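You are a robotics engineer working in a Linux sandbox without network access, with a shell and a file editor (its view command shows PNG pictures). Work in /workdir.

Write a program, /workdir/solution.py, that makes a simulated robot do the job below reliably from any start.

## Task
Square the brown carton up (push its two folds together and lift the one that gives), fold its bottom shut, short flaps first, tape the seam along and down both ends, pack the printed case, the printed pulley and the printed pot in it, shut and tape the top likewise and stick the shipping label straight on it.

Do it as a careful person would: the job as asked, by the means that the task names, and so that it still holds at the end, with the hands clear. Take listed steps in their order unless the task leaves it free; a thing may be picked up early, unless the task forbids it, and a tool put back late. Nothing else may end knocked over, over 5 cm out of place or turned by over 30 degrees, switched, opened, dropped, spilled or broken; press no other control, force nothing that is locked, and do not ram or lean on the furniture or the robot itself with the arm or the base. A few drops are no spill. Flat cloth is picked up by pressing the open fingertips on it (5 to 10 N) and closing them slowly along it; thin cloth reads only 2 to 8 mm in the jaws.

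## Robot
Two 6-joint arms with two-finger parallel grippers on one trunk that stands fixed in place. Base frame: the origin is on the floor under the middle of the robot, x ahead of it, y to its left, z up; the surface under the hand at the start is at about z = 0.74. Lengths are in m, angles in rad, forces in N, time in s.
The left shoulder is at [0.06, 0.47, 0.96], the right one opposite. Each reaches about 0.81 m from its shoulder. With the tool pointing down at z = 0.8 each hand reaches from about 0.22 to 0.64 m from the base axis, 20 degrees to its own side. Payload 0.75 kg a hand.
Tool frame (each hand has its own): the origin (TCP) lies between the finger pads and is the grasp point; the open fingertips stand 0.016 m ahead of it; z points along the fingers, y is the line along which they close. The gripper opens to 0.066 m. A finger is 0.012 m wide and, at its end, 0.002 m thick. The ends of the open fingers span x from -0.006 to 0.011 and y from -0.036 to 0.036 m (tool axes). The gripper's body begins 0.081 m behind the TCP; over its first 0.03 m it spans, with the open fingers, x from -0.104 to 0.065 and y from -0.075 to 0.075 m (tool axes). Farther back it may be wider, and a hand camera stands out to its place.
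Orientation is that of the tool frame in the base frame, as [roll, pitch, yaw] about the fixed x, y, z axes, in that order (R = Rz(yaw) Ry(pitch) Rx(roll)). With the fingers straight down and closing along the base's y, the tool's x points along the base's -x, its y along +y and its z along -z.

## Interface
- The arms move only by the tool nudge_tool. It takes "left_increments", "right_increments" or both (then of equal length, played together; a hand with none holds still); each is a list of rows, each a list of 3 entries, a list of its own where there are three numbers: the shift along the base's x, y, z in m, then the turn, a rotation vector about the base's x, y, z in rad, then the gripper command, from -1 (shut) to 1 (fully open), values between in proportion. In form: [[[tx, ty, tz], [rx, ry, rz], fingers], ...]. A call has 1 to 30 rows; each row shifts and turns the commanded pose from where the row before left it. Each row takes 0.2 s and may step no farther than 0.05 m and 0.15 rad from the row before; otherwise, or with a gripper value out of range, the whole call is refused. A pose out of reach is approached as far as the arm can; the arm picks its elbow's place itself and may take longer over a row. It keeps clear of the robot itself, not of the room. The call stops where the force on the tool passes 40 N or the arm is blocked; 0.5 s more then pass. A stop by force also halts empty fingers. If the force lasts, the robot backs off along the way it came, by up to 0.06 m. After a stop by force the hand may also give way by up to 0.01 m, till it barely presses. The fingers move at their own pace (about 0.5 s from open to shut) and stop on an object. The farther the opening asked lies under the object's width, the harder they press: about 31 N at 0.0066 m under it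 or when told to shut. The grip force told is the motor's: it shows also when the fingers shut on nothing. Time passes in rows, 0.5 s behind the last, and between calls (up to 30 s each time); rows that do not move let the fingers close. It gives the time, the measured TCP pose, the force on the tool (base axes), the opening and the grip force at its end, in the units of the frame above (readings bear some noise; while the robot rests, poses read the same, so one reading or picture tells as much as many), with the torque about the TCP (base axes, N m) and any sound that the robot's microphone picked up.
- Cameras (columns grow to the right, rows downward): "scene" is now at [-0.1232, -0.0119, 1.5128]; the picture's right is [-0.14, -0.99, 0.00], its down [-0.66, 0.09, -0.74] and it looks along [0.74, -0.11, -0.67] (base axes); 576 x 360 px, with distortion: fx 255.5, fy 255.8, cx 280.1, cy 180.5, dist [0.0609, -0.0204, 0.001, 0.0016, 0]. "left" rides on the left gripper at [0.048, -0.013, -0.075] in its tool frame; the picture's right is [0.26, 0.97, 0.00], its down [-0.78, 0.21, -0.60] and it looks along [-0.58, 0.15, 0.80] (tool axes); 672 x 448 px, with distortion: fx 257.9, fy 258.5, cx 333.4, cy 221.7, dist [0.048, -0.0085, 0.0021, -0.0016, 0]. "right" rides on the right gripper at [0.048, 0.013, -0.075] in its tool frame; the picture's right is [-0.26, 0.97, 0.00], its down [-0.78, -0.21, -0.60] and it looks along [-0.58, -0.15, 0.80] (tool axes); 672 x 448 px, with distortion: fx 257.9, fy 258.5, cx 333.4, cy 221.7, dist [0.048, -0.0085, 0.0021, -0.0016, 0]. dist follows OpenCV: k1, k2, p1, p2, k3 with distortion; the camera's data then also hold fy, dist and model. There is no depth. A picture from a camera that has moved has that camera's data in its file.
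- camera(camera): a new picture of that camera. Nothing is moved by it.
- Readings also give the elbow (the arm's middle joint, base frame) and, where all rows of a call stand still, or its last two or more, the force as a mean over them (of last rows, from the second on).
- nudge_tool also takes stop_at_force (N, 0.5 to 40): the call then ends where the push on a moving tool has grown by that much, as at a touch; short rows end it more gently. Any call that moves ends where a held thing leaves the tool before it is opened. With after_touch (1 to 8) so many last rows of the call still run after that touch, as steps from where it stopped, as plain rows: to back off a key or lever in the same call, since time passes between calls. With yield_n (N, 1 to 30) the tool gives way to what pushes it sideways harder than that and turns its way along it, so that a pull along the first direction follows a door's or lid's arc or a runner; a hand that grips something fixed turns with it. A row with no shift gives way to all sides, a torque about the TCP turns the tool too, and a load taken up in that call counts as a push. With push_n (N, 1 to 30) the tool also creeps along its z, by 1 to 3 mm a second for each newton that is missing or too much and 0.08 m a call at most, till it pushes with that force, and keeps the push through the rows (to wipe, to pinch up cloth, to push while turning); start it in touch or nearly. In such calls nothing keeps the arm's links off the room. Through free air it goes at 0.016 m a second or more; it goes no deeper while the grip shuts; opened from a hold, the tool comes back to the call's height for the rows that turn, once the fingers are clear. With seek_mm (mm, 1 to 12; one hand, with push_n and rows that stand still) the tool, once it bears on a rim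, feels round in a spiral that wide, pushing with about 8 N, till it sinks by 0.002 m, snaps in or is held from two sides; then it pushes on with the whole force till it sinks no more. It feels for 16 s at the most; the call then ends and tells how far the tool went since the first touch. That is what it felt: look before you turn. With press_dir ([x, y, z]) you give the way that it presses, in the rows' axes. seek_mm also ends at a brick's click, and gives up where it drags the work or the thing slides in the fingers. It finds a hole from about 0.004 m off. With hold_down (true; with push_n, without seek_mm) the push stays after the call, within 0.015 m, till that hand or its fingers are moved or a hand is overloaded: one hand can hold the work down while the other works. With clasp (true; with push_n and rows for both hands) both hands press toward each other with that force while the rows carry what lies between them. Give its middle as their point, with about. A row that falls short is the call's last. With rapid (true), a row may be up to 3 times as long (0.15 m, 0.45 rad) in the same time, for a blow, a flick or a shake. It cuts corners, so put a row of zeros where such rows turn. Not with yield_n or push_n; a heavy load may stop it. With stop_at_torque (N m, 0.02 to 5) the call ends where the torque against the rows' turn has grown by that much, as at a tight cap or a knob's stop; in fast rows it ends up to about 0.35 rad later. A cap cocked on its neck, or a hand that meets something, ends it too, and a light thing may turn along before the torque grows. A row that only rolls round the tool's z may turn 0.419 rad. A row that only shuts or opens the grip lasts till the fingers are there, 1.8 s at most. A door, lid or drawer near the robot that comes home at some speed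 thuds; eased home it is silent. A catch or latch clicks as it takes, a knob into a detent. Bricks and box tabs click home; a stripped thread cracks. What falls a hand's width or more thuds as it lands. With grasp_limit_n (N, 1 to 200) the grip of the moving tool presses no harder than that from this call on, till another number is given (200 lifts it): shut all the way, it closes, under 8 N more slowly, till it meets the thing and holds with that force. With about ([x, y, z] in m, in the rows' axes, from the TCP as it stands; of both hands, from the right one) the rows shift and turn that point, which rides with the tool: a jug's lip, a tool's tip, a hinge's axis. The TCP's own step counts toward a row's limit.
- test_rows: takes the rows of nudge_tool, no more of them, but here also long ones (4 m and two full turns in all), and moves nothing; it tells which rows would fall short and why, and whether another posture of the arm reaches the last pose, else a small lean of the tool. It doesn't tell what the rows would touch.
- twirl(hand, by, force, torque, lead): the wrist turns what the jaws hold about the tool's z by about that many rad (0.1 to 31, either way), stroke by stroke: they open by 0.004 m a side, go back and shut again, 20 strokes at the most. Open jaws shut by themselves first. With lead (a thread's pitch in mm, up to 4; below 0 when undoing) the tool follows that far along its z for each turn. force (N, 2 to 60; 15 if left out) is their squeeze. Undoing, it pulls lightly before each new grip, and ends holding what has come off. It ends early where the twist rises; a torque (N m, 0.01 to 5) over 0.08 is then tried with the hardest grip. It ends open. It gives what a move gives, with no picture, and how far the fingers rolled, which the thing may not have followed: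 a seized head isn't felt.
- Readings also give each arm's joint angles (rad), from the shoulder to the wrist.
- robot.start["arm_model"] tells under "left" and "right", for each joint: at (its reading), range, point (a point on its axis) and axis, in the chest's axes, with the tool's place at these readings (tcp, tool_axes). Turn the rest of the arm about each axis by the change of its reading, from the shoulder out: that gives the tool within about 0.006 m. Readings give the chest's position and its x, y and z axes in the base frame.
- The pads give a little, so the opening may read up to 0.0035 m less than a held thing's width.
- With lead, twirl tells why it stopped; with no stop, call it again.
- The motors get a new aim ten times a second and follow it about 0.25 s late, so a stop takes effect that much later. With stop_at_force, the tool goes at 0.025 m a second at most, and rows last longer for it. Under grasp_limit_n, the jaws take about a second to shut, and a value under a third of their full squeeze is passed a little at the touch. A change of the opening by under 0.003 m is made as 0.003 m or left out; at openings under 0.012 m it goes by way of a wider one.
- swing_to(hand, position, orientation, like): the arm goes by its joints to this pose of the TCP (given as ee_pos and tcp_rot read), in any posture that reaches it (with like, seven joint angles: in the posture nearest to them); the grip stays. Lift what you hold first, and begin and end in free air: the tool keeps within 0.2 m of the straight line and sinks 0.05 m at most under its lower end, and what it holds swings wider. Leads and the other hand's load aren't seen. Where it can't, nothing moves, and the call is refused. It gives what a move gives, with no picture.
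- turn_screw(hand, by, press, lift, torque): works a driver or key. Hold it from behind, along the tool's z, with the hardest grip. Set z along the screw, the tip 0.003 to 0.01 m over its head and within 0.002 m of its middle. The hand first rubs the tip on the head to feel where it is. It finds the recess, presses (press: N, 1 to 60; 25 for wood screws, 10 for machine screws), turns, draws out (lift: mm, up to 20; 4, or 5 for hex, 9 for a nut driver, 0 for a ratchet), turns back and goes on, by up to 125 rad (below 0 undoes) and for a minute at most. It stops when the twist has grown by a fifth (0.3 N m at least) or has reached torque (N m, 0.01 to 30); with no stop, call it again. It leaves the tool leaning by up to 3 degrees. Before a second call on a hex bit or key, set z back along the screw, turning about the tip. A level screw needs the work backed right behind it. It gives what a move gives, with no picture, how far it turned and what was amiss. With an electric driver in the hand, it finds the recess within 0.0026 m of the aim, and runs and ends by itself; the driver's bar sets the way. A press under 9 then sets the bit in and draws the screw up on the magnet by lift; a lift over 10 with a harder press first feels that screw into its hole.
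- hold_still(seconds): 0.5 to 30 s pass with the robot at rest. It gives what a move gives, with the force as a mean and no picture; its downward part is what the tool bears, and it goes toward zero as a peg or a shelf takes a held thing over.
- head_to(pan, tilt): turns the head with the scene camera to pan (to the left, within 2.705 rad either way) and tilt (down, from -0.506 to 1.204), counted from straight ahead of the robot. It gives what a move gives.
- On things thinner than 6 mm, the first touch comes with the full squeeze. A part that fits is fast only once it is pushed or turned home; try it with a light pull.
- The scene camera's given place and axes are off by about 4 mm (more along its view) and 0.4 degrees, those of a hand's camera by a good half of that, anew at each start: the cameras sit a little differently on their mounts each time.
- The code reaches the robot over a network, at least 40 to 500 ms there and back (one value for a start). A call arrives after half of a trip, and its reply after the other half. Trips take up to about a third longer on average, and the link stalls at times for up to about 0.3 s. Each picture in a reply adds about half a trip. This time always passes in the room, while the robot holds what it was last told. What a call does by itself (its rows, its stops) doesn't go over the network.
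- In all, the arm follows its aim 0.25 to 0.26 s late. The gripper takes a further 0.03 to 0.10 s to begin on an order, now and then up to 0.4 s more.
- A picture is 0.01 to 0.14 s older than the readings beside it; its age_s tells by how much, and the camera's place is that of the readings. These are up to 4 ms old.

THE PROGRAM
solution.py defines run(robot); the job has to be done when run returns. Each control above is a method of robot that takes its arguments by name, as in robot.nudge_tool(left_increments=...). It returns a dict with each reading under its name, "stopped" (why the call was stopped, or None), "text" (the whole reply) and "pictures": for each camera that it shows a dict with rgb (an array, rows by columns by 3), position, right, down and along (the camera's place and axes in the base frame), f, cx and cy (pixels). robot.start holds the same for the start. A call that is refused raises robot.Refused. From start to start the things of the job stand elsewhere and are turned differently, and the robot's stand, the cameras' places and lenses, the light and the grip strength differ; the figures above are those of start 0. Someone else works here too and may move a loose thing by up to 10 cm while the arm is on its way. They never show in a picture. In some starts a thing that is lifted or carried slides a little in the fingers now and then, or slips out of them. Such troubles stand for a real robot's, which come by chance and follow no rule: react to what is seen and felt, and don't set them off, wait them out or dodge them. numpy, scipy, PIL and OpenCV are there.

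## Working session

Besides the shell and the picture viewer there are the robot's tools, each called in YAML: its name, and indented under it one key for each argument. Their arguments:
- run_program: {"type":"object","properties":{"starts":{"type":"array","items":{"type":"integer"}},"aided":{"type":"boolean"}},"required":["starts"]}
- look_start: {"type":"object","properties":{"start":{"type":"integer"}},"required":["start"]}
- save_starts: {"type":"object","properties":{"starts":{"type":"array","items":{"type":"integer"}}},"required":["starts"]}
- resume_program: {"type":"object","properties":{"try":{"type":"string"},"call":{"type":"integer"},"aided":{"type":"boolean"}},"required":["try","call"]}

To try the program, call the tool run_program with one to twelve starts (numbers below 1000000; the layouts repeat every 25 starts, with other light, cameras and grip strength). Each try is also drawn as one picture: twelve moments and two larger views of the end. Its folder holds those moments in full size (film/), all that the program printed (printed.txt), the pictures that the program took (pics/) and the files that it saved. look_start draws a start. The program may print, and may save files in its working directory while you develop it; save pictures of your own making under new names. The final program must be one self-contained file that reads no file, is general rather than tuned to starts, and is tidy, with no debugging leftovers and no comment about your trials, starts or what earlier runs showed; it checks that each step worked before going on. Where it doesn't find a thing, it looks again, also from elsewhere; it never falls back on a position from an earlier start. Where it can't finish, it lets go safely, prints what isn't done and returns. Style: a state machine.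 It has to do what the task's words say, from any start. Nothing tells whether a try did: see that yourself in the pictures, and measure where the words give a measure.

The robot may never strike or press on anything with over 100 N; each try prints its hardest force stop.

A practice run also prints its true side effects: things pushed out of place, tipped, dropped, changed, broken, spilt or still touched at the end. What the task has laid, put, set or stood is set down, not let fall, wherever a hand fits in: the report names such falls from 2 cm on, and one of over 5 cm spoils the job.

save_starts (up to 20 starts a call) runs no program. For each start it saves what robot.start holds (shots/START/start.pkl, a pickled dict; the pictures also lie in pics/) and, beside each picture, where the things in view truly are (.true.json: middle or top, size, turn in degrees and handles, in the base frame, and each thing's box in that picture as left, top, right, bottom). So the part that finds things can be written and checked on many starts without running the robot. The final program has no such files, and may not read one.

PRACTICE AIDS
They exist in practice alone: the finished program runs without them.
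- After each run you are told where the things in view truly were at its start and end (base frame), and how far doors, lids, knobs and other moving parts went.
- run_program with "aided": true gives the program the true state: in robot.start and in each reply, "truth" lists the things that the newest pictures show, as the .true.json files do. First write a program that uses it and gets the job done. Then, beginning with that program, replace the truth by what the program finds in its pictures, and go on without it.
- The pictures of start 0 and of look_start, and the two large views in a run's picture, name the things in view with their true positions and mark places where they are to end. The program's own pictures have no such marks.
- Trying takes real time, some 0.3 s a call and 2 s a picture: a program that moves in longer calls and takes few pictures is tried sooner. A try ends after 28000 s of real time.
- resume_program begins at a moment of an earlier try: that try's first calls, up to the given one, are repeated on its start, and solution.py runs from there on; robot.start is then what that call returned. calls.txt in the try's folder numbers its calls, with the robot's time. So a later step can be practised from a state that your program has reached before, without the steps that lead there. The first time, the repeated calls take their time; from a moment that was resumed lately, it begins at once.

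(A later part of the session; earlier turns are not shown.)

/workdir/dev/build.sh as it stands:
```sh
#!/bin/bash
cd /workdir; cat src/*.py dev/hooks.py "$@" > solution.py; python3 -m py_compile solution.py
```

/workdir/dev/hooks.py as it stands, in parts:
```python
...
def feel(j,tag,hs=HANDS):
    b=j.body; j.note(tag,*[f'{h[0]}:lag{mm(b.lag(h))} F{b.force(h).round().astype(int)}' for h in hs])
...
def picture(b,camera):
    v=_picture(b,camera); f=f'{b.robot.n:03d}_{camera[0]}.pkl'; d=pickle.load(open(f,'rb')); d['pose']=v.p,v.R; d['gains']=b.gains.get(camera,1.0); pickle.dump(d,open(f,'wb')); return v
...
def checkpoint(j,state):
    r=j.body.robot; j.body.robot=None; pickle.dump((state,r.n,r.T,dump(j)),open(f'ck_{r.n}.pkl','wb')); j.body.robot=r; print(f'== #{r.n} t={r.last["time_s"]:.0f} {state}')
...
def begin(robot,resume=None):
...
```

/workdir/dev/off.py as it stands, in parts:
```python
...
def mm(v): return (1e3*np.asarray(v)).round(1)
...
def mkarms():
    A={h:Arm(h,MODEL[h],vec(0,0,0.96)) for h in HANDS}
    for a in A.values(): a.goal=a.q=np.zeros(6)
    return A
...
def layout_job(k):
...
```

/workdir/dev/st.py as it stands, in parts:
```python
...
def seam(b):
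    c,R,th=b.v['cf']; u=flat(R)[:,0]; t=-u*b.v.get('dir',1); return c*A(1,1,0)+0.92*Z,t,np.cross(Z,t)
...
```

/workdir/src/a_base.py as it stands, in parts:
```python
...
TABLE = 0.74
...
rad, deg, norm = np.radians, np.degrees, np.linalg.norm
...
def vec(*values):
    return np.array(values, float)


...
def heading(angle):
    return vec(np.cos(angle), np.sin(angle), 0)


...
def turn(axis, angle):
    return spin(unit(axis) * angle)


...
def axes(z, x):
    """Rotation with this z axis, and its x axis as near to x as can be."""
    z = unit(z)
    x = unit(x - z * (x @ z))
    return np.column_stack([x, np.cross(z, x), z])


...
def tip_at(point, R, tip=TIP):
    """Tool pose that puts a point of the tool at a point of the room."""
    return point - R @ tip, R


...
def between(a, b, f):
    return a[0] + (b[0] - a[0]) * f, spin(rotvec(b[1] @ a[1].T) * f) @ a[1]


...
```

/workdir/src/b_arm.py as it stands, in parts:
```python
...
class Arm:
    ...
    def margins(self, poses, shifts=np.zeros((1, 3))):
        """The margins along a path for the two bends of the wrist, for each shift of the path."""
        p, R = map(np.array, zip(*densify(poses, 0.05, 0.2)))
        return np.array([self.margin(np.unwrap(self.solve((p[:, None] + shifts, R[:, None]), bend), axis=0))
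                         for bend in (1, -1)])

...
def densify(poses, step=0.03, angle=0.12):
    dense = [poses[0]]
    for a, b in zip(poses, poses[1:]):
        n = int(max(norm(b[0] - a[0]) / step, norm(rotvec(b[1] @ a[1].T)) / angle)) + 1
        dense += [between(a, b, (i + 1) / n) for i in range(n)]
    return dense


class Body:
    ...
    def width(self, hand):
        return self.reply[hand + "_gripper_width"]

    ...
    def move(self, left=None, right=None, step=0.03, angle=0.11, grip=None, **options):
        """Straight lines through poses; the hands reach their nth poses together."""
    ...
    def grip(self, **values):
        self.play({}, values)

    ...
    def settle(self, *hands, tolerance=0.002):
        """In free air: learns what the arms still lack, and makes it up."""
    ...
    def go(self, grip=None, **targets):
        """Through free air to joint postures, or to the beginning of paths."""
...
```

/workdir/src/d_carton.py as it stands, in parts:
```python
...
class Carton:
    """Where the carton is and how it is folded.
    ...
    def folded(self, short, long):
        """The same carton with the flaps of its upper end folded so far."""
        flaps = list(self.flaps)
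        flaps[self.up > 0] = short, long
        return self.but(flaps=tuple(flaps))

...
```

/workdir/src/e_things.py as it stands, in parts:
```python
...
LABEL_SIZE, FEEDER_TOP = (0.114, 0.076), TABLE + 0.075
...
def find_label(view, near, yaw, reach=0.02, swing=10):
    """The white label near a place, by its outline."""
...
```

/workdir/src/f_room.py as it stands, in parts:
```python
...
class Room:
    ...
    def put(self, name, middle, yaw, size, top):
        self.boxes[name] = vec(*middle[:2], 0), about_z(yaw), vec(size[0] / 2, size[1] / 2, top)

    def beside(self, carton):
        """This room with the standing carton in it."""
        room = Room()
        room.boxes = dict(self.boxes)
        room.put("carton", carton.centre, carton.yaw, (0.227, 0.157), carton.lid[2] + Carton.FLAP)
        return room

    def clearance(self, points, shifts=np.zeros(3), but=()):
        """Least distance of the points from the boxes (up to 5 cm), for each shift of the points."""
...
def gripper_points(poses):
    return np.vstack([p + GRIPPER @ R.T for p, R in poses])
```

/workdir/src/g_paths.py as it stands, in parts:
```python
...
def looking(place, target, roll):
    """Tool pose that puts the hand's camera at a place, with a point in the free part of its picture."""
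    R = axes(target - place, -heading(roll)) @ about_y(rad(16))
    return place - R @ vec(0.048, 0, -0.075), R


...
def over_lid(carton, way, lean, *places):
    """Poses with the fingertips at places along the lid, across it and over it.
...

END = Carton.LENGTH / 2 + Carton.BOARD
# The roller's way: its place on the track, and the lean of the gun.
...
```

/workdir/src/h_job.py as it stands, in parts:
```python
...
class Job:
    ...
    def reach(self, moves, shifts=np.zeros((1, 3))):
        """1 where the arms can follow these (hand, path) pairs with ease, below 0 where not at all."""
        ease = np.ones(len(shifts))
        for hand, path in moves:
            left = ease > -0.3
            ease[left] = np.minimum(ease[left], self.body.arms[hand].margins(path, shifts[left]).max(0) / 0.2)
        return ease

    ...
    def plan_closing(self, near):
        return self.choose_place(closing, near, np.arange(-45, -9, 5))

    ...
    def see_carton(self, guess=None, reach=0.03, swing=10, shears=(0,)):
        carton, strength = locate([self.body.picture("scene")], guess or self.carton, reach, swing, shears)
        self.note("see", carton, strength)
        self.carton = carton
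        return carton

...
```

```bash
cd /workdir; cat dev/off.py dev/mont.py dev/crop.py; python3 dev/crop.py /tmp/a.png 1 5 250 110 410 290 runs/096_start20/402_s.png; cat runs/096_start20/printed.txt | tail -30
```

```text
import glob,pickle,sys,time,os
for f in sorted(glob.glob('/workdir/src/*.py')): exec(compile(open(f).read(),f,'exec'))
np.set_printoptions(precision=2,suppress=True,linewidth=200)
def mm(v): return (1e3*np.asarray(v)).round(1)
MODEL=pickle.load(open('/workdir/shots/0/start.pkl','rb'))['arm_model']
def mkarms():
    A={h:Arm(h,MODEL[h],vec(0,0,0.96)) for h in HANDS}
    for a in A.values(): a.goal=a.q=np.zeros(6)
    return A
def loadview(f,arms=None):
    d=pickle.load(open(f,'rb')); v=View(d['pic'],d.get('gains',1.0)); v.T=d['T']; v.truth={t['name'].replace('brown carton ',''):t for t in d['truth'] or []}; v.file=f; v.reply=d['r']
    h={'l':'left','r':'right','s':'scene'}[f[-5]]
    if h!='scene':
        a=(arms or mkarms())[h]; v.joints=np.array(d['r'][h+'_joint angles'])[Arm.JOINTS]*a.signs
    if 'pose' in d: v.p,v.R=d['pose']
    return h,v
def hsv(v): return cv2.cvtColor(v.rgb,cv2.COLOR_RGB2HSV)
def true_carton(T,seen=None):
    """centre, R, shear"""
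    S={k:v for k,v in T.items() if seen is None or k in seen}
    th=S['left wall']['now'] if 'left wall' in S else 180-S['back wall']['now'] if 'back wall' in S else S['right wall']['now'] if 'right wall' in S else 90
    e=vec(np.cos(rad(th)),0,np.sin(rad(th))); P=[];Q=[];D=[];E=[]; f=-0.075*e
    M={'front':(f,0.0505,-X),'back':(f+0.15*e,0.0505,X),'left':(f+0.075*e-0.11*X,0.0465,e),'right':(f+0.075*e+0.11*X,0.0465,-e)}
    for s_,(p,hv,ax) in M.items():
        for n,sg in (('bottom',-1),('top',1)):
            t=S.get(f'{s_} {n} flap')
            if t: P.append(p+sg*hv*Y); Q.append(t['pivot']); D.append(-sg*ax); E.append(t['axis'])
    if len(P)<2: return None
    for n in ('left wall','back wall'):
        if n in S: D.append(-Y); E.append(S[n]['axis'])
    P,Q,D,E=map(np.array,(P,Q,D,E))
    R=Rotation.align_vectors(np.vstack([Q-Q.mean(0),0.05*E]),np.vstack([P-P.mean(0),0.05*D]))[0].as_matrix()
    return Q.mean(0)-R@P.mean(0),R,th
def overlay(v,c,scale=3,box=None,im=None):
    pts,_=c.edges(0.006); pts=pts[~c.hides(pts,v.p)]
    if im is None: im=cv2.resize(v.rgb,None,fx=scale,fy=scale,interpolation=cv2.INTER_CUBIC)
    for p in (v.project(pts)+0.5)*scale-0.5: cv2.circle(im,(int(round(p[0])),int(round(p[1]))),1,(0,255,255),-1)
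    return im if box is None else im[box[1]*scale:box[3]*scale,box[0]*scale:box[2]*scale]
class FakeRobot:
    start=pickle.load(open('/workdir/shots/0/start.pkl','rb'))
def layout_job(k):
    L=pickle.load(open('/workdir/dev/L.pkl','rb'))[k]; T=L['T']; j=Job(FakeRobot()); c,R,th=true_carton(T)
    j.carton=Carton(c,bearing(R[:,0]),0,2); j.room.front,back=L['lim']; j.room.put("leaflet", vec(back + 0.1, 0, 0), 0, (0.2, 1.2), 1.0)
    g=L['gun'] or (vec(0.42,-0.34,0.769),0.0)
    if 'red tape gun' in T: g=vec(*T['red tape gun']['centre']),rad(T['red tape gun']['yaw'])
    t=T['shipping label']; G=globals(); old=G['find_gun'],G['find_part'],G['find_feeder']
    G['find_gun']=lambda v:g; G['find_part']=lambda v,n:(vec(*T['printed '+n]['centre']),rad(T['printed '+n]['yaw'])); G['find_feeder']=lambda v:(vec(*t['centre']),rad(t['yaw']+90),1)
    j.note_things(None); G['find_gun'],G['find_part'],G['find_feeder']=old
    for h in HANDS: j.body.arms[h].goal=j.rest_posture(h)
    return j
#!/usr/bin/env python3
"""mont.py out cols scale rot files..."""
import sys
from PIL import Image, ImageDraw
out,cols,scale,rot=sys.argv[1],int(sys.argv[2]),float(sys.argv[3]),sys.argv[4]
ims=[]
for f in sys.argv[5:]:
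    im=Image.open(f).convert('RGB')
    if rot=='r' or (rot=='a' and im.size==(672,448)): im=im.rotate(180)
    im=im.resize((int(im.width*scale),int(im.height*scale)),Image.LANCZOS)
    ImageDraw.Draw(im).text((3,3),f.split('/')[-1],fill=(255,255,0))
    ims.append(im)
w=max(i.width for i in ims); h=max(i.height for i in ims)
rows=(len(ims)+cols-1)//cols
W=Image.new('RGB',(w*cols,h*rows))
for k,i in enumerate(ims): W.paste(i,(w*(k%cols),h*(k//cols)))
W.save(out)
#!/usr/bin/env python3
"""crop.py out cols scale l t r b files..."""
import sys
from PIL import Image, ImageDraw
out,cols,scale=sys.argv[1],int(sys.argv[2]),float(sys.argv[3]); box=tuple(map(int,sys.argv[4:8]))
ims=[]
for f in sys.argv[8:]:
    im=Image.open(f).convert('RGB').crop(box); im=im.resize((int(im.width*scale),int(im.height*scale)),Image.LANCZOS)
    ImageDraw.Draw(im).text((3,3),f.split('/')[-1],fill=(255,255,0)); ims.append(im)
w,h=ims[0].size; W=Image.new('RGB',(w*cols,h*((len(ims)+cols-1)//cols)))
for k,i in enumerate(ims): W.paste(i,(w*(k%cols),h*(k//cols)))
W.save(out)
#372 [50 12] at[50 -2 13] lack[-4  3  0] st-2 true[56 -2 10] lean20 side1 yaw3 piv39 rip
#373 [60 12] at[56  2 14] lack[-2  2  1] st-2 true[64  4 11] lean34 side-0 yaw3 piv40
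#374 [70 12] at[69  0 17] lack[-1  1  3] st-2 true[81  3 11] lean43 side-0 yaw3 piv40 rip
#375 [80 12] at[78  0 17] lack[0 1 4] st-2 true[90  3 11] lean43 side0 yaw3 piv40 rip
#376 [90 12] at[91 -1 17] lack[0 2 5] st-2 true[103   0  11] lean43 side-0 yaw2 piv39
#377 [97 12] at[103  -1  16] lack[-4  2  4] st-2 true[114   0   9] lean43 side0 yaw3 piv40
#378 [104  12] at[110  -6   1] lack[-8  6 -5] st-2 true[124  -7  -6] lean40 side1 yaw1 piv39
#379 [134 -24] at[133   8 -17] lack[ 0  1 -4] st0 true[125   9  -8] lean51 side-1 yaw0 piv40
#380 [130 -24] at[132   3 -28] lack[-1 -1 -1] st0 true[124   4 -20] lean50 side-0 yaw0 piv40
#381 [126 -24] at[127   0 -28] lack[ 1 -1  1] st0 true[124   2 -24] lean48 side-1 yaw0 piv40 rip
#382 [126 -22] at[125  -1 -20] lack[ 0 -1  0] st0 true[124   1 -19] lean47 side-3 yaw-3 piv39 rip
#383 [126 -14] at[123  -1 -14] lack[-2  0  0] st0 true[126  -1 -16] lean46 side-3 yaw-5 piv38
#384 [126 -30] at[123   1 -22] lack[-2  0 -5] st0 true[126  -1 -24] lean47 side-3 yaw-4 piv38 rip
#385 [126 -44] at[122   0 -42] lack[-3 -1 -7] st0 true[124  -1 -43] lean47 side-3 yaw-4 piv38 rip
#386 [144 -44] at[141   2 -43] lack[-1 -2 -8] st0 true[161   1 -57] lean41 side-3 yaw-5 piv38
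  #387>> heard: snap
#388 off goal[144   0  93] read[142   2  93] true[158  12  84] lean28 side-3 yaw0 piv42 C[3 1]y-0 snap
== #388 t=664 put_gun
#402 gun [ 454 -443  769] 0.211 
== #402 t=703 take_label
```

View /workdir/runs/096_start20/404_r.png

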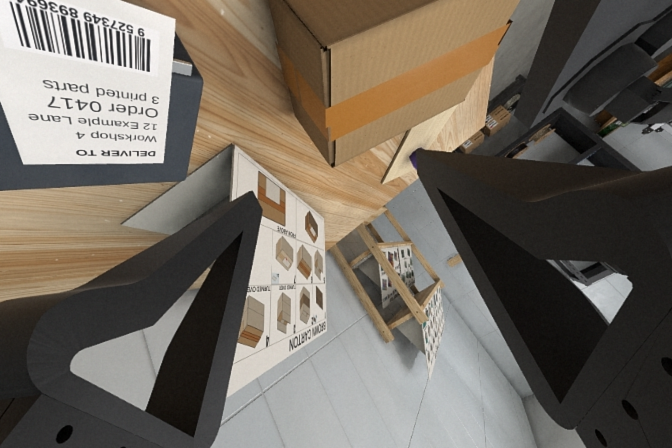

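View /tmp/a.png

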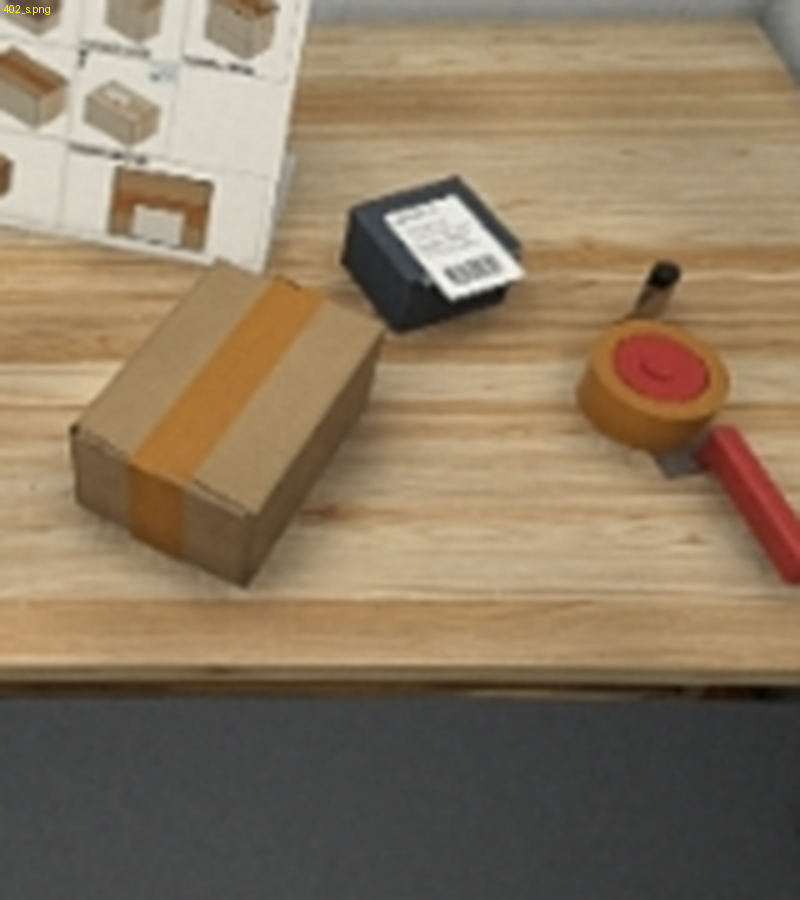

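```bash
cd /workdir; cat > /tmp/x.py <<'EOF'
def run(robot):
    j,st=begin(robot,('096_start20',402)); b=j.body; c=j.carton
    p,yaw=j.label; h=heading(yaw); n=np.cross(Z,h)
    print(b.robot.T['shipping label'], p, deg(yaw))
    b.go(right=looking(p-0.1*h+0.17*Z,p,yaw)); v=b.picture('right')
    p,yaw,s=find_label(v,p,yaw); print(p,deg(yaw),s); h=heading(yaw); n=np.cross(Z,h)
    end=p-0.057*h
    best=None
    for sg in (1,-1):
        a=rad(18); R=axes(h*np.cos(a)-Z*np.sin(a),sg*n)
        path=[tip_at(end+d*h+z*Z,R) for d,z in ((-0.05,0.1),(-0.03,0),(0.018,0),(-0.06,0.03),(-0.06,0.15))]
        m=b.arms['right'].margins(path); print(sg,m.ravel(),j.room.beside(c).clearance(gripper_points(path)))
        if best is None or m.max()>best[0]: best=m.max(),path
    path=best[1]
    b.go(left=looking(end+0.17*n+0.03*h+0.15*Z,end,yaw-1.57))
    b.go(right=path,grip=dict(right=0))
    b.move(right=path[1]); b.settle('right'); b.picture('left'); b.picture('right')
    b.move(right=path[2],step=0.012); b.picture('left'); b.picture('right'); feel(j,'in',['right'])
    b.grip(right=-1); b.picture('left'); feel(j,b.width('right'),['right']); print(b.robot.T['shipping label'])
    checkpoint(j,'x')
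    for f in (0.25,0.5,1):
        b.move(right=between(path[2],path[3],f),step=0.01); b.picture('left'); feel(j,b.width('right'),['right']); print(b.robot.T['shipping label'],b.heard)
    b.move(right=path[4]); b.picture('left'); b.picture('right'); b.picture('scene'); print(b.robot.T['shipping label'],b.heard)
    checkpoint(j,'x')
EOF
dev/build.sh /tmp/x.py
```

```text
(no output)
```

resume_program:
  try: "runs/096_start20"
  call: 402
  aided: true

```text
start 20: the program crashed; ended at 707 s after 2 calls; force stops 0; side effects: none; picture: runs/097_start20/film.png
truly, at the start (base frame, m): brown carton middle [0.434, -0.011, 0.742], turned -108.0 degrees; printed case middle [0.376, 0.247, 0.763], turned -36.0 degrees; brown carton inside top [0.392, 0.003, 0.818], turned -108.0 degrees; printed pulley middle [0.439, 0.317, 0.764], turned -42.0 degrees; printed pot middle [0.502, 0.388, 0.769], turned -42.0 degrees; shipping label middle [0.613, -0.273, 0.815], turned -68.0 degrees; red tape gun middle [0.444, -0.451, 0.769], turned 0.0 degrees; parts board middle [0.439, 0.317, 0.744], turned -42.0 degrees; brown carton left bottom flap middle [0.364, 0.049, 0.748], turned to 0.0 degrees (shut 90.0, open 0.0); brown carton front bottom flap middle [0.35, 0.016, 0.742], turned to 0.0 degrees (shut 90.0, open 0.0); brown carton left wall middle [0.445, 0.022, 0.748], turned to 2.0 degrees (shut 90.0, open 0.0); brown carton left top flap middle [0.526, -0.004, 0.748], turned to 0.0 degrees (shut 90.0, open 0.0); brown carton front top flap middle [0.519, -0.038, 0.742], turned to 0.0 degrees (shut 90.0, open 0.0); brown carton back bottom flap middle [0.304, -0.126, 0.751], turned to 0.0 degrees (shut 90.0, open 0.0)
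truly, at the end (base frame, m): brown carton middle [0.398, -0.13, 0.792], turned 147.0 degrees; printed pot middle [0.464, 0.362, 0.769], turned -77.0 degrees; shipping label middle [0.613, -0.273, 0.815], turned -68.0 degrees; label feeder middle [0.637, -0.263, 0.777], turned -68.0 degrees; brown carton left wall middle [0.531, -0.125, 0.792], turned to 87.8 degrees (shut 90.0, open 0.0); brown carton left top flap middle [0.498, -0.105, 0.836], turned to 94.5 degrees (shut 90.0, open 0.0); red tape gun middle [0.451, -0.441, 0.769], turned 10.0 degrees; brown carton front top flap middle [0.418, -0.098, 0.843], turned to 90.4 degrees (shut 90.0, open 0.0); brown carton back top flap middle [0.456, -0.03, 0.843], turned to 90.4 degrees (shut 90.0, open 0.0); brown carton back wall middle [0.477, 0.002, 0.792], turned to 92.2 degrees (shut 90.0, open 0.0); brown carton right top flap middle [0.376, -0.023, 0.836], turned to 94.7 degrees (shut 90.0, open 0.0); brown carton right wall middle [0.343, -0.003, 0.792], turned to 87.8 degrees (shut 90.0, open 0.0); leaflet middle [0.798, 0.069, 0.873], turned -106.0 degrees
truly, parts that move: brown carton left bottom flap turns from 90 (shut) to 0 (open) degrees: 0 at the start, 0 to 0 on the way, 0 at the end; brown carton front bottom flap turns from 90 (shut) to 0 (open) degrees: 0 at the start, 0 to 0 on the way, 0 at the end; brown carton left wall turns from 90 (shut) to 0 (open) degrees: 2 at the start, 2 to 87.8 on the way, 87.8 at the end; brown carton left top flap turns from 90 (shut) to 0 (open) degrees: 0 at the start, 0 to 94.5 on the way, 94.5 at the end; brown carton front top flap turns from 90 (shut) to 0 (open) degrees: 0 at the start, 0 to 90.5 on the way, 90.4 at the end; brown carton back bottom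 flap turns from 90 (shut) to 0 (open) degrees: 0 at the start, 0 to 0 on the way, 0 at the end; brown carton right top flap turns from 90 (shut) to 0 (open) degrees: 94.7 at the start, 94.7 to 94.7 on the way, 94.7 at the end; brown carton right wall turns from 90 (shut) to 0 (open) degrees: 87.8 at the start, 87.8 to 87.8 on the way, 87.8 at the end
{'name': 'shipping label', 'centre': [0.613, -0.273, 0.815], 'size': [0.076, 0.114, 0.0], 'yaw': -68.0, 'tilt': 0, 'foot_top_z': [0.814, 0.816]} [ 0.621 -0.28   0.815] 22.0
[ 0.617 -0.279  0.815] 20.999999999999996 0.7724291086196899
1 [0.004 0.445] -0.004166833457991494
-1 [-0.025  0.442] -0.004166833457991598
Traceback (most recent call last):
  File "solution.py", line 1815, in run
    b.go(left=looking(end+0.17*n+0.03*h+0.15*Z,end,yaw-1.57))
    ~~~~^^^^^^^^^^^^^^^^^^^^^^^^^^^^^^^^^^^^^^^^^^^^^^^^^^^^^
  File "solution.py", line 368, in go
    q = target if isinstance(target, np.ndarray) else self.posture(
                                                      ~~~~~~~~~~~~^
  File "solution.py", line 345, in posture
    raise Failed("the %s arm cannot reach there" % hand)
<run_path>.Failed: the left arm cannot reach there
```

```bash
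cd /workdir; sed -i 's/looking(end+0.17\*n+0.03\*h+0.15\*Z,end,yaw-1.57)/looking(vec(0.52,-0.04,0.95),end,-1.3)/' /tmp/x.py; sed -i 's/print(b.robot.T\[.shipping label.\]\(.*\))$/lab(j)/' /tmp/x.py; cat >> /tmp/x.py <<'EOF'
def lab(j):
    r=j.body.robot; t=r.T['shipping label']; f=r.T.get('label feeder',{}); print('  L','shipping label' in r.seen,t['centre'],t['size'],t['yaw'],t['tilt'],t['foot_top_z'],'F',f.get('centre'),j.body.heard); j.body.heard=[]
EOF
dev/build.sh /tmp/x.py; cat > /tmp/t.py <<'EOF'
exec(open('/workdir/dev/off.py').read())
A=mkarms(); print(A['left'].margins([looking(vec(0.52,-0.04,0.95),vec(0.56,-0.3,0.815),-1.3)]))
EOF
python3 /tmp/t.py
```

```text
[[-1.]
 [-1.]]
```

resume_program:
  try: "runs/096_start20"
  call: 402
  aided: true

```text
start 20: the program crashed; ended at 707 s after 2 calls; force stops 0; side effects: none; picture: runs/098_start20/film.png
truly, at the start (base frame, m): brown carton middle [0.434, -0.011, 0.742], turned -108.0 degrees; printed case middle [0.376, 0.247, 0.763], turned -36.0 degrees; brown carton inside top [0.392, 0.003, 0.818], turned -108.0 degrees; printed pulley middle [0.439, 0.317, 0.764], turned -42.0 degrees; printed pot middle [0.502, 0.388, 0.769], turned -42.0 degrees; shipping label middle [0.613, -0.273, 0.815], turned -68.0 degrees; red tape gun middle [0.444, -0.451, 0.769], turned 0.0 degrees; parts board middle [0.439, 0.317, 0.744], turned -42.0 degrees; brown carton left bottom flap middle [0.364, 0.049, 0.748], turned to 0.0 degrees (shut 90.0, open 0.0); brown carton front bottom flap middle [0.35, 0.016, 0.742], turned to 0.0 degrees (shut 90.0, open 0.0); brown carton left wall middle [0.445, 0.022, 0.748], turned to 2.0 degrees (shut 90.0, open 0.0); brown carton left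 top flap middle [0.526, -0.004, 0.748], turned to 0.0 degrees (shut 90.0, open 0.0); brown carton front top flap middle [0.519, -0.038, 0.742], turned to 0.0 degrees (shut 90.0, open 0.0); brown carton back bottom flap middle [0.304, -0.126, 0.751], turned to 0.0 degrees (shut 90.0, open 0.0)
truly, at the end (base frame, m): brown carton middle [0.398, -0.13, 0.792], turned 147.0 degrees; printed pot middle [0.464, 0.362, 0.769], turned -77.0 degrees; shipping label middle [0.613, -0.273, 0.815], turned -68.0 degrees; label feeder middle [0.637, -0.263, 0.777], turned -68.0 degrees; brown carton left wall middle [0.531, -0.125, 0.792], turned to 87.8 degrees (shut 90.0, open 0.0); brown carton left top flap middle [0.498, -0.105, 0.836], turned to 94.5 degrees (shut 90.0, open 0.0); red tape gun middle [0.451, -0.441, 0.769], turned 10.0 degrees; brown carton front top flap middle [0.418, -0.098, 0.843], turned to 90.4 degrees (shut 90.0, open 0.0); brown carton back top flap middle [0.456, -0.03, 0.843], turned to 90.4 degrees (shut 90.0, open 0.0); brown carton back wall middle [0.477, 0.002, 0.792], turned to 92.2 degrees (shut 90.0, open 0.0); brown carton right top flap middle [0.376, -0.023, 0.836], turned to 94.7 degrees (shut 90.0, open 0.0); brown carton right wall middle [0.343, -0.003, 0.792], turned to 87.8 degrees (shut 90.0, open 0.0); leaflet middle [0.798, 0.069, 0.873], turned -106.0 degrees
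truly, parts that move: brown carton left bottom flap turns from 90 (shut) to 0 (open) degrees: 0 at the start, 0 to 0 on the way, 0 at the end; brown carton front bottom flap turns from 90 (shut) to 0 (open) degrees: 0 at the start, 0 to 0 on the way, 0 at the end; brown carton left wall turns from 90 (shut) to 0 (open) degrees: 2 at the start, 2 to 87.8 on the way, 87.8 at the end; brown carton left top flap turns from 90 (shut) to 0 (open) degrees: 0 at the start, 0 to 94.5 on the way, 94.5 at the end; brown carton front top flap turns from 90 (shut) to 0 (open) degrees: 0 at the start, 0 to 90.4 on the way, 90.4 at the end; brown carton back bottom flap turns from 90 (shut) to 0 (open) degrees: 0 at the start, 0 to 0 on the way, 0 at the end; brown carton back top flap turns from 90 (shut) to 0 (open) degrees: 90.4 at the start, 90.4 to 90.4 on the way, 90.4 at the end; brown carton back wall turns from 90 (shut) to 0 (open) degrees: 92.2 at the start, 92.2 to 92.2 on the way, 92.2 at the end
  L True [0.613, -0.273, 0.815] [0.076, 0.114, 0.0] -68.0 0 [0.814, 0.816] F [0.637, -0.263, 0.777] []
[ 0.617 -0.279  0.815] 20.999999999999996 0.7585711479187012
1 [0.004 0.445] -0.004166833457991494
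-1 [-0.025  0.442] -0.004166833457991598
Traceback (most recent call last):
  File "solution.py", line 1815, in run
    b.go(left=looking(vec(0.52,-0.04,0.95),end,-1.3))
    ~~~~^^^^^^^^^^^^^^^^^^^^^^^^^^^^^^^^^^^^^^^^^^^^^
  File "solution.py", line 368, in go
    q = target if isinstance(target, np.ndarray) else self.posture(
                                                      ~~~~~~~~~~~~^
  File "solution.py", line 345, in posture
    raise Failed("the %s arm cannot reach there" % hand)
<run_path>.Failed: the left arm cannot reach there
```

```bash
cd /workdir; cat > /tmp/t.py <<'EOF'
exec(open('/workdir/dev/off.py').read())
A=mkarms()
for p in ((0.47,0,0.98),(0.45,-0.05,0.97),(0.48,0.03,0.95),(0.5,0.05,0.95)):
  print(p,A['left'].margins([looking(vec(*p),vec(0.56,-0.3,0.815),-1.3)]).ravel())
EOF
python3 /tmp/t.py
```

```text
(0.47, 0, 0.98) [0.19 0.19]
(0.45, -0.05, 0.97) [-0.26 -0.26]
(0.48, 0.03, 0.95) [0.41 0.41]
(0.5, 0.05, 0.95) [0.34 0.34]
```

```bash
cd /workdir; sed -i 's/vec(0.52,-0.04,0.95)/vec(0.49,0.01,0.95)/' /tmp/x.py; dev/build.sh /tmp/x.py
```

```text
(no output)
```

resume_program:
  try: "runs/096_start20"
  call: 402
  aided: true

```text
start 20: the program ran to its end; ended at 733 s after 24 calls; force stops 0; side effects: pc label is still touched; picture: runs/099_start20/film.png
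truly, at the start (base frame, m): brown carton middle [0.434, -0.011, 0.742], turned -108.0 degrees; printed case middle [0.376, 0.247, 0.763], turned -36.0 degrees; brown carton inside top [0.392, 0.003, 0.818], turned -108.0 degrees; printed pulley middle [0.439, 0.317, 0.764], turned -42.0 degrees; printed pot middle [0.502, 0.388, 0.769], turned -42.0 degrees; shipping label middle [0.613, -0.273, 0.815], turned -68.0 degrees; red tape gun middle [0.444, -0.451, 0.769], turned 0.0 degrees; parts board middle [0.439, 0.317, 0.744], turned -42.0 degrees; brown carton left bottom flap middle [0.364, 0.049, 0.748], turned to 0.0 degrees (shut 90.0, open 0.0); brown carton front bottom flap middle [0.35, 0.016, 0.742], turned to 0.0 degrees (shut 90.0, open 0.0); brown carton left wall middle [0.445, 0.022, 0.748], turned to 2.0 degrees (shut 90.0, open 0.0); brown carton left top flap middle [0.526, -0.004, 0.748], turned to 0.0 degrees (shut 90.0, open 0.0); brown carton front top flap middle [0.519, -0.038, 0.742], turned to 0.0 degrees (shut 90.0, open 0.0); brown carton back bottom flap middle [0.304, -0.126, 0.751], turned to 0.0 degrees (shut 90.0, open 0.0)
truly, at the end (base frame, m): brown carton middle [0.398, -0.13, 0.792], turned 147.0 degrees; printed pot middle [0.464, 0.362, 0.769], turned -77.0 degrees; shipping label middle [0.536, -0.308, 0.943], turned -69.0 degrees; brown carton left top flap middle [0.498, -0.105, 0.836], turned to 94.5 degrees (shut 90.0, open 0.0); brown carton back top flap middle [0.456, -0.03, 0.843], turned to 90.4 degrees (shut 90.0, open 0.0); brown carton front top flap middle [0.418, -0.098, 0.843], turned to 90.4 degrees (shut 90.0, open 0.0); brown carton left wall middle [0.531, -0.125, 0.792], turned to 87.8 degrees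 (shut 90.0, open 0.0); brown carton back wall middle [0.477, 0.002, 0.792], turned to 92.2 degrees (shut 90.0, open 0.0); brown carton right top flap middle [0.376, -0.023, 0.836], turned to 94.7 degrees (shut 90.0, open 0.0); red tape gun middle [0.451, -0.441, 0.769], turned 10.0 degrees; brown carton right wall middle [0.343, -0.003, 0.792], turned to 87.8 degrees (shut 90.0, open 0.0); label feeder middle [0.637, -0.263, 0.777], turned -68.0 degrees; leaflet middle [0.798, 0.069, 0.873], turned -106.0 degrees; parts board middle [0.439, 0.317, 0.744], turned -42.0 degrees
truly, parts that move: brown carton left bottom flap turns from 90 (shut) to 0 (open) degrees: 0 at the start, 0 to 0 on the way, 0 at the end; brown carton front bottom flap turns from 90 (shut) to 0 (open) degrees: 0 at the start, 0 to 0 on the way, 0 at the end; brown carton left wall turns from 90 (shut) to 0 (open) degrees: 2 at the start, 2 to 87.8 on the way, 87.8 at the end; brown carton left top flap turns from 90 (shut) to 0 (open) degrees: 0 at the start, 0 to 94.5 on the way, 94.5 at the end; brown carton front top flap turns from 90 (shut) to 0 (open) degrees: 0 at the start, 0 to 90.4 on the way, 90.4 at the end; brown carton back bottom flap turns from 90 (shut) to 0 (open) degrees: 0 at the start, 0 to 0 on the way, 0 at the end; brown carton back top flap turns from 90 (shut) to 0 (open) degrees: 90.4 at the start, 90.4 to 90.4 on the way, 90.4 at the end; brown carton back wall turns from 90 (shut) to 0 (open) degrees: 92.2 at the start, 92.2 to 92.2 on the way, 92.2 at the end
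  L True [0.613, -0.273, 0.815] [0.076, 0.114, 0.0] -68.0 0 [0.814, 0.816] F [0.637, -0.263, 0.777] []
[ 0.617 -0.279  0.815] 20.999999999999996 0.7585711479187012
1 [0.004 0.445] -0.004166833457991494
-1 [-0.025  0.442] -0.004166833457991598
#414 in r:lag[ 0 -2  0] F[-8 -3  5]  T:[437 -64 793] y147 s88 u_z0.00 v_z1.00 T94/95/90/90
#416 0.0001 r:lag[3 1 6] F[-14  -5  13]  T:[437 -64 793] y147 s88 u_z0.00 v_z1.00 T94/95/90/90
  L True [0.615, -0.272, 0.82] [0.076, 0.114, 0.0] -69.0 0 [0.815, 0.826] F [0.637, -0.263, 0.777] []
== #416 t=723 x
#418 0 r:lag[-1  0 -4] F[ 7  4 -8]  T:[437 -64 793] y147 s88 u_z0.00 v_z1.00 T94/95/90/90
  L True [0.591, -0.283, 0.826] [0.076, 0.114, 0.0] -69.0 24 [0.811, 0.841] F [0.637, -0.263, 0.777] []
#420 0 r:lag[ 0 -1 -2] F[10  3 -9]  T:[437 -64 793] y147 s88 u_z0.00 v_z1.00 T94/95/90/90
  L True [0.576, -0.289, 0.824] [0.076, 0.114, 0.0] -69.0 7 [0.815, 0.832] F [0.637, -0.263, 0.777] []
#422 0 r:lag[-1 -1 -2] F[ 6  3 -8]  T:[437 -64 793] y147 s88 u_z0.00 v_z1.00 T94/95/90/90
  L True [0.538, -0.305, 0.831] [0.076, 0.114, 0.0] -69.0 18 [0.815, 0.848] F [0.637, -0.263, 0.777] []
  L True [0.536, -0.308, 0.943] [0.076, 0.114, 0.0] -69.0 33 [0.915, 0.972] F [0.637, -0.263, 0.777] []
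== #426 t=731 x
```

```bash
cd /workdir/runs/099_start20; ls *.png; python3 ../../dev/mont.py /tmp/a.png 3 0.75 a 4*_[lr].png 426_s.png
```

```text
404_r.png
410_l.png
411_r.png
413_l.png
414_r.png
416_l.png
418_l.png
420_l.png
422_l.png
424_l.png
425_r.png
426_s.png
film.png
```

View /tmp/a.png

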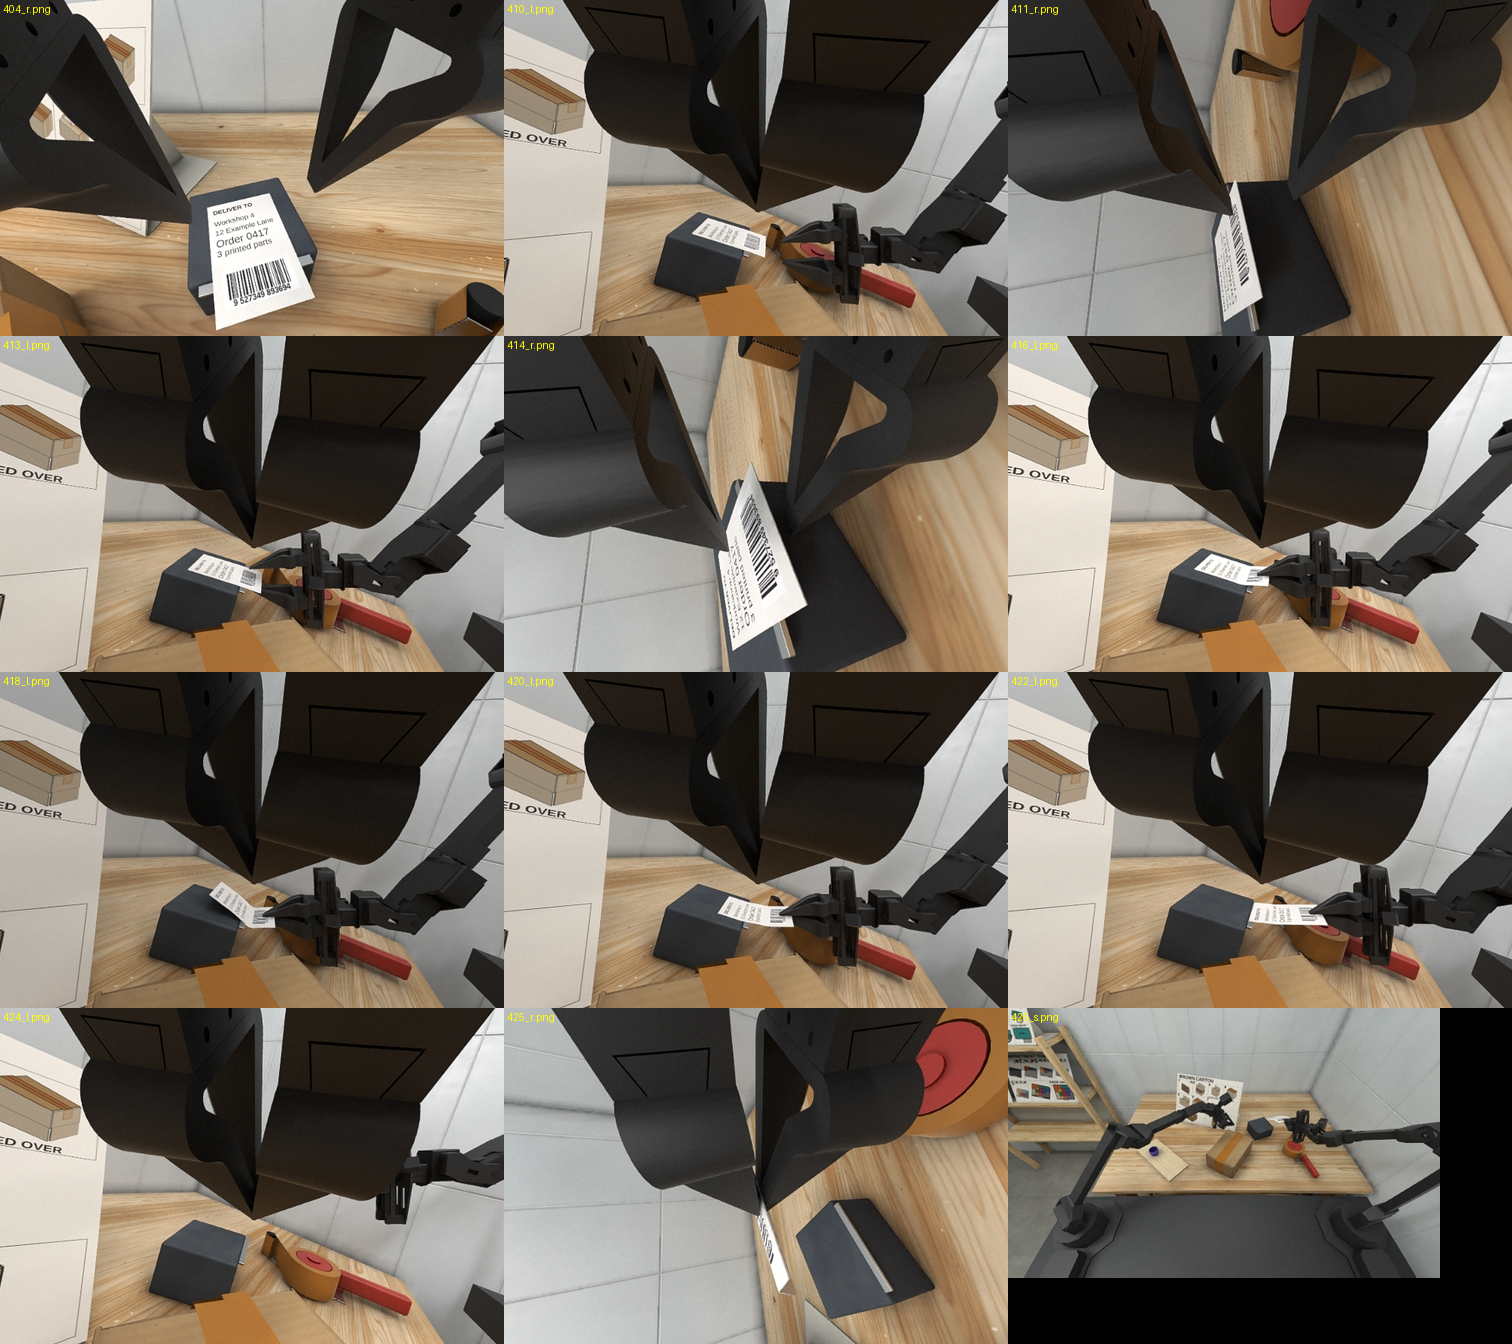

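```bash
cd /workdir; python3 - <<'EOF'
s=open('src/g_paths.py').read()
s=s.replace('''END = Carton.LENGTH / 2''','''def pinching(label, grasp, pitch, ahead=0.0, back=0.0, height=0.0):
    """The right hand on the near end of a label that lies at (middle, bearing); or so far from there.

    grasp tells how many degrees askew the hand points, and to which side its camera stands.
    """
    (middle, yaw), (askew, roll) = label, grasp
    way, a = heading(yaw), rad(pitch)
    R = turn(way * np.sin(a) + Z * np.cos(a), rad(askew)) @ axes(way * np.cos(a) - Z * np.sin(a), roll * np.cross(Z, way))
    return tip_at(middle + (0.017 - LABEL_SIZE[0] / 2 + ahead) * way - back * R[:, 2] + height * Z, R)


def label_place(carton):
    """The label goes on the right half of the lid, along the seam."""
    return carton.lid - 0.033 * carton.n, carton.yaw


def peeling_path(label, grasp, pitch):
    return [pinching(label, grasp, pitch, *stage) for stage in (
        (0, 0.05, 0.12), (0, 0.05), (), (-0.03, 0, 0.02), (-0.05, 0, 0.07), (-0.05, 0, 0.15))]


def laying_path(carton, grasp):
    """The hanging end lands first, and stays where it is while the hand sinks. Then the fingers draw out."""
    return [pinching(label_place(carton), grasp, *stage) for stage in (
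        (20, 0.012, 0, 0.115), (18, 0.014, 0, 0.065), (18, 0.014, 0, 0.05), (18, 0.005, 0, 0.03), (20, 0.001, 0, 0.014),
        (20, 0, 0.05, 0.008), (20, 0, 0.08, 0.12))]


def dabbing(carton, along, across, *heights):
    """The left fingertips over a point of the label."""
    return over_lid(carton, -75, 35, *[(along, across - 0.033, height) for height in heights])


END = Carton.LENGTH / 2''')
open('src/g_paths.py','w').write(s)
EOF
cat > /tmp/t.py <<'EOF'
exec(open('/workdir/dev/off.py').read())
for k in range(25):
    j=layout_job(k); c=j.plan_closing(Carton((0.39,-0.03),rad(-30),1,90))[0].folded(90,90)
    j.room.put('carton',c.centre,c.yaw,(0.227,0.157),c.lid[2]); o=[]
    for ask in (15,30,45,60):
      best=[]
      for roll in (1,-1):
        for pitch in (18,25,35,45):
            g=ask,roll; P=peeling_path(j.label,g,pitch); L=laying_path(c,g); pts=gripper_points(densify(P))
            cl=min(j.room.clearance(pts,but=('label','feeder')),pts[:,2].min()-TABLE)
            best.append((min(cl/0.015,j.reach([('right',P),('right',L)])[0])-0.01*(pitch-18),roll,pitch))
      o.append('%5.2f %2d %d'%max(best))
    print(k,mm(c.centre[:2]).astype(int),int(deg(c.yaw)),mm(j.label[0][:2]).astype(int),int(deg(j.label[1])),'|'.join(o),j.reach([('left',dabbing(c,0.04,-0.02,0.05,0))]))
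EOF
OMP_NUM_THREADS=1 python3 /tmp/t.py
```

```text
0 [390 -30] -29 [ 610 -303] -13  1.00  1 18| 1.00 -1 18| 0.93 -1 18| 0.28 -1 45 [-5.]
1 [410 -50] -29 [ 654 -294] -7  1.00  1 18| 1.00 -1 18| 0.81 -1 35|-0.08 -1 45 [-5.]
2 [410 -50] -29 [ 664 -221] 24  0.83  1 35| 0.73 -1 45| 0.73  1 45| 0.12 -1 35 [-5.]
3 [390 -30] -29 [ 625 -279] 7  1.00  1 18| 0.83  1 35| 0.73 -1 45|-0.08 -1 45 [-5.]
4 [390 -30] -29 [ 610 -289] -4  1.00  1 18| 1.00 -1 18| 0.83 -1 35| 0.06 -1 45 [-5.]
5 [390 -30] -29 [ 565 -132] -7 -2.22 -1 45|-1.59 -1 45|-0.86 -1 18|-0.36 -1 18 [-5.]
6 [390 -30] -29 [ 616 -233] 9  1.00  1 18| 1.00 -1 18| 0.83 -1 35|-0.06 -1 45 [-5.]
7 [390 -30] -29 [ 611 -298] -4  1.00  1 18| 1.00 -1 18| 0.93 -1 25| 0.01 -1 35 [-5.]
8 [390 -30] -29 [ 626 -307] -22  1.00  1 18| 1.00  1 18| 1.00 -1 18| 0.92 -1 18 [-5.]
9 [390 -30] -29 [ 663 -280] -14  1.00  1 18| 1.00 -1 18| 0.93 -1 25| 0.28 -1 45 [-5.]
10 [400 -30] -29 [ 656 -229] -25 -0.20  1 25| 0.76  1 35| 0.45  1 35| 0.82 -1 25 [-5.]
11 [390 -30] -29 [ 557 -312] -17  1.00  1 18| 1.00  1 18| 1.00 -1 18| 0.73 -1 45 [-5.]
12 [390 -30] -29 [ 598 -322] -2  1.00  1 18| 1.00 -1 18| 0.83 -1 35| 0.06 -1 45 [-5.]
13 [390 -30] -29 [ 614 -248] -12  1.00  1 18| 1.00  1 18| 1.00 -1 18| 0.73 -1 45 [-5.]
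14 [390 -30] -29 [ 654 -265] 0  1.00  1 18| 0.83  1 35| 0.43  1 45|-0.53 -1 45 [-5.]
15 [440 -70] -35 [ 704 -215] 0 -0.17  1 45| 0.67  1 45| 0.43  1 45|-0.53 -1 45 [-5.]
16 [390 -30] -29 [ 559 -331] 0  1.00  1 18| 1.00 -1 18| 0.63 -1 35|-0.31 -1 45 [-5.]
17 [400 -30] -29 [ 658 -211] -13  0.73  1 45| 0.60  1 18| 0.76 -1 35|-0.31 -1 45 [-5.]
18 [390 -30] -29 [ 616 -190] -14 -1.01  1 45|-0.59  1 45| 0.49 -1 18| 0.51 -1 35 [-5.]
19 [390 -30] -29 [ 667 -184] -18 -1.14  1 18|-0.14  1 45|-0.17 -1 45|-0.53 -1 45 [-5.]
20 [390 -30] -29 [ 613 -273] 22  0.83  1 35| 0.73 -1 45|-0.04 -1 45|-0.11  1 45 [-5.]
21 [390 -30] -29 [ 612 -233] -11  0.55  1 18| 1.00  1 18| 1.00 -1 18| 0.81 -1 25 [-5.]
22 [390 -30] -29 [ 619 -264] 1  1.00  1 18| 0.93  1 25| 0.51 -1 45|-0.53 -1 45 [-5.]
23 [390 -30] -29 [ 615 -245] 14  0.70 -1 25| 0.73 -1 45|-0.04 -1 45|-0.45 -1 45 [-5.]
24 [400 -30] -29 [ 655 -334] 5  1.00  1 18| 0.93  1 25| 0.73  1 45|-0.09 -1 45 [-5.]
```

```bash
cd /workdir; sed -i 's/over_lid(carton, -75, 35, \*\[(along, across - 0.033, height)/over_lid(carton, -45, 52, *[(along - 0.01, across - 0.033, height)/; s/return carton.lid - 0.033 \* carton.n, carton.yaw/return carton.lid - 0.01 * carton.u - 0.033 * carton.n, carton.yaw/' src/g_paths.py
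cat > /tmp/x.py <<'EOF'
def run(robot):
    j,st=begin(robot,('096_start20',402)); b=j.body; c=j.see_carton()
    p,yaw=j.label; h=heading(yaw)
    b.go(right=looking(p-0.1*h+0.17*Z,p,yaw)); v=b.picture('right')
    j.label=find_label(v,p,yaw)[:2]; print(j.label)
    g=(20,1); path=peeling_path(j.label,g,33); lay=laying_path(c,g)
    print(j.reach([('right',path),('right',lay)]), j.reach([('left',dabbing(c,0.04,0,0.05,0))]))
    b.go(left=dabbing(c,0.0,0.12,0.1,0.1)[0],grip=dict(left=0))
    b.go(right=path,grip=dict(right=0))
    b.move(right=path[1]); b.settle('right')
    b.move(right=path[2],step=0.012)
    b.grip(right=-1); b.picture('left'); lab(j)
    b.move(right=path[3],step=0.01); b.picture('left'); lab(j)
    b.move(right=path[4:],step=0.015)
    b.move(right=lay[0]); b.move(right=lay[1],step=0.015); b.settle('right'); b.picture('left'); lab(j); b.picture('right'); b.picture('scene')
    checkpoint(j,'x')
    for k in (2,3,4):
        b.move(right=lay[k],step=0.008); b.picture('left'); lab(j)
    d=dabbing(c,0.03,0,0.04,0)
    b.move(left=d[0]); b.move(left=d[1],step=0.01,push=dict(left=-9*Z)); b.picture('left'); lab(j); feel(j,'dab')
    checkpoint(j,'x')
    b.grip(right=-0.7); b.picture('left'); lab(j)
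    b.move(right=lay[5],step=0.008); b.picture('left'); lab(j)
    b.move(right=lay[6]); b.move(left=dabbing(c,0,0.06,0.06),push=dict(left=0*Z)); b.picture('left'); lab(j); b.picture('right'); b.picture('scene')
    checkpoint(j,'x')
def lab(j):
    r=j.body.robot; t=r.T['shipping label']; c=j.carton; print('  L',r.n,'shipping label' in r.seen,mm((vec(*t['centre'])-c.lid)@np.array([c.u,c.n,Z]).T),round(t['yaw']+90-deg(c.yaw)),t['tilt'],t['foot_top_z'],j.body.heard); j.body.heard=[]
EOF
dev/build.sh /tmp/x.py
```

```text
(no output)
```

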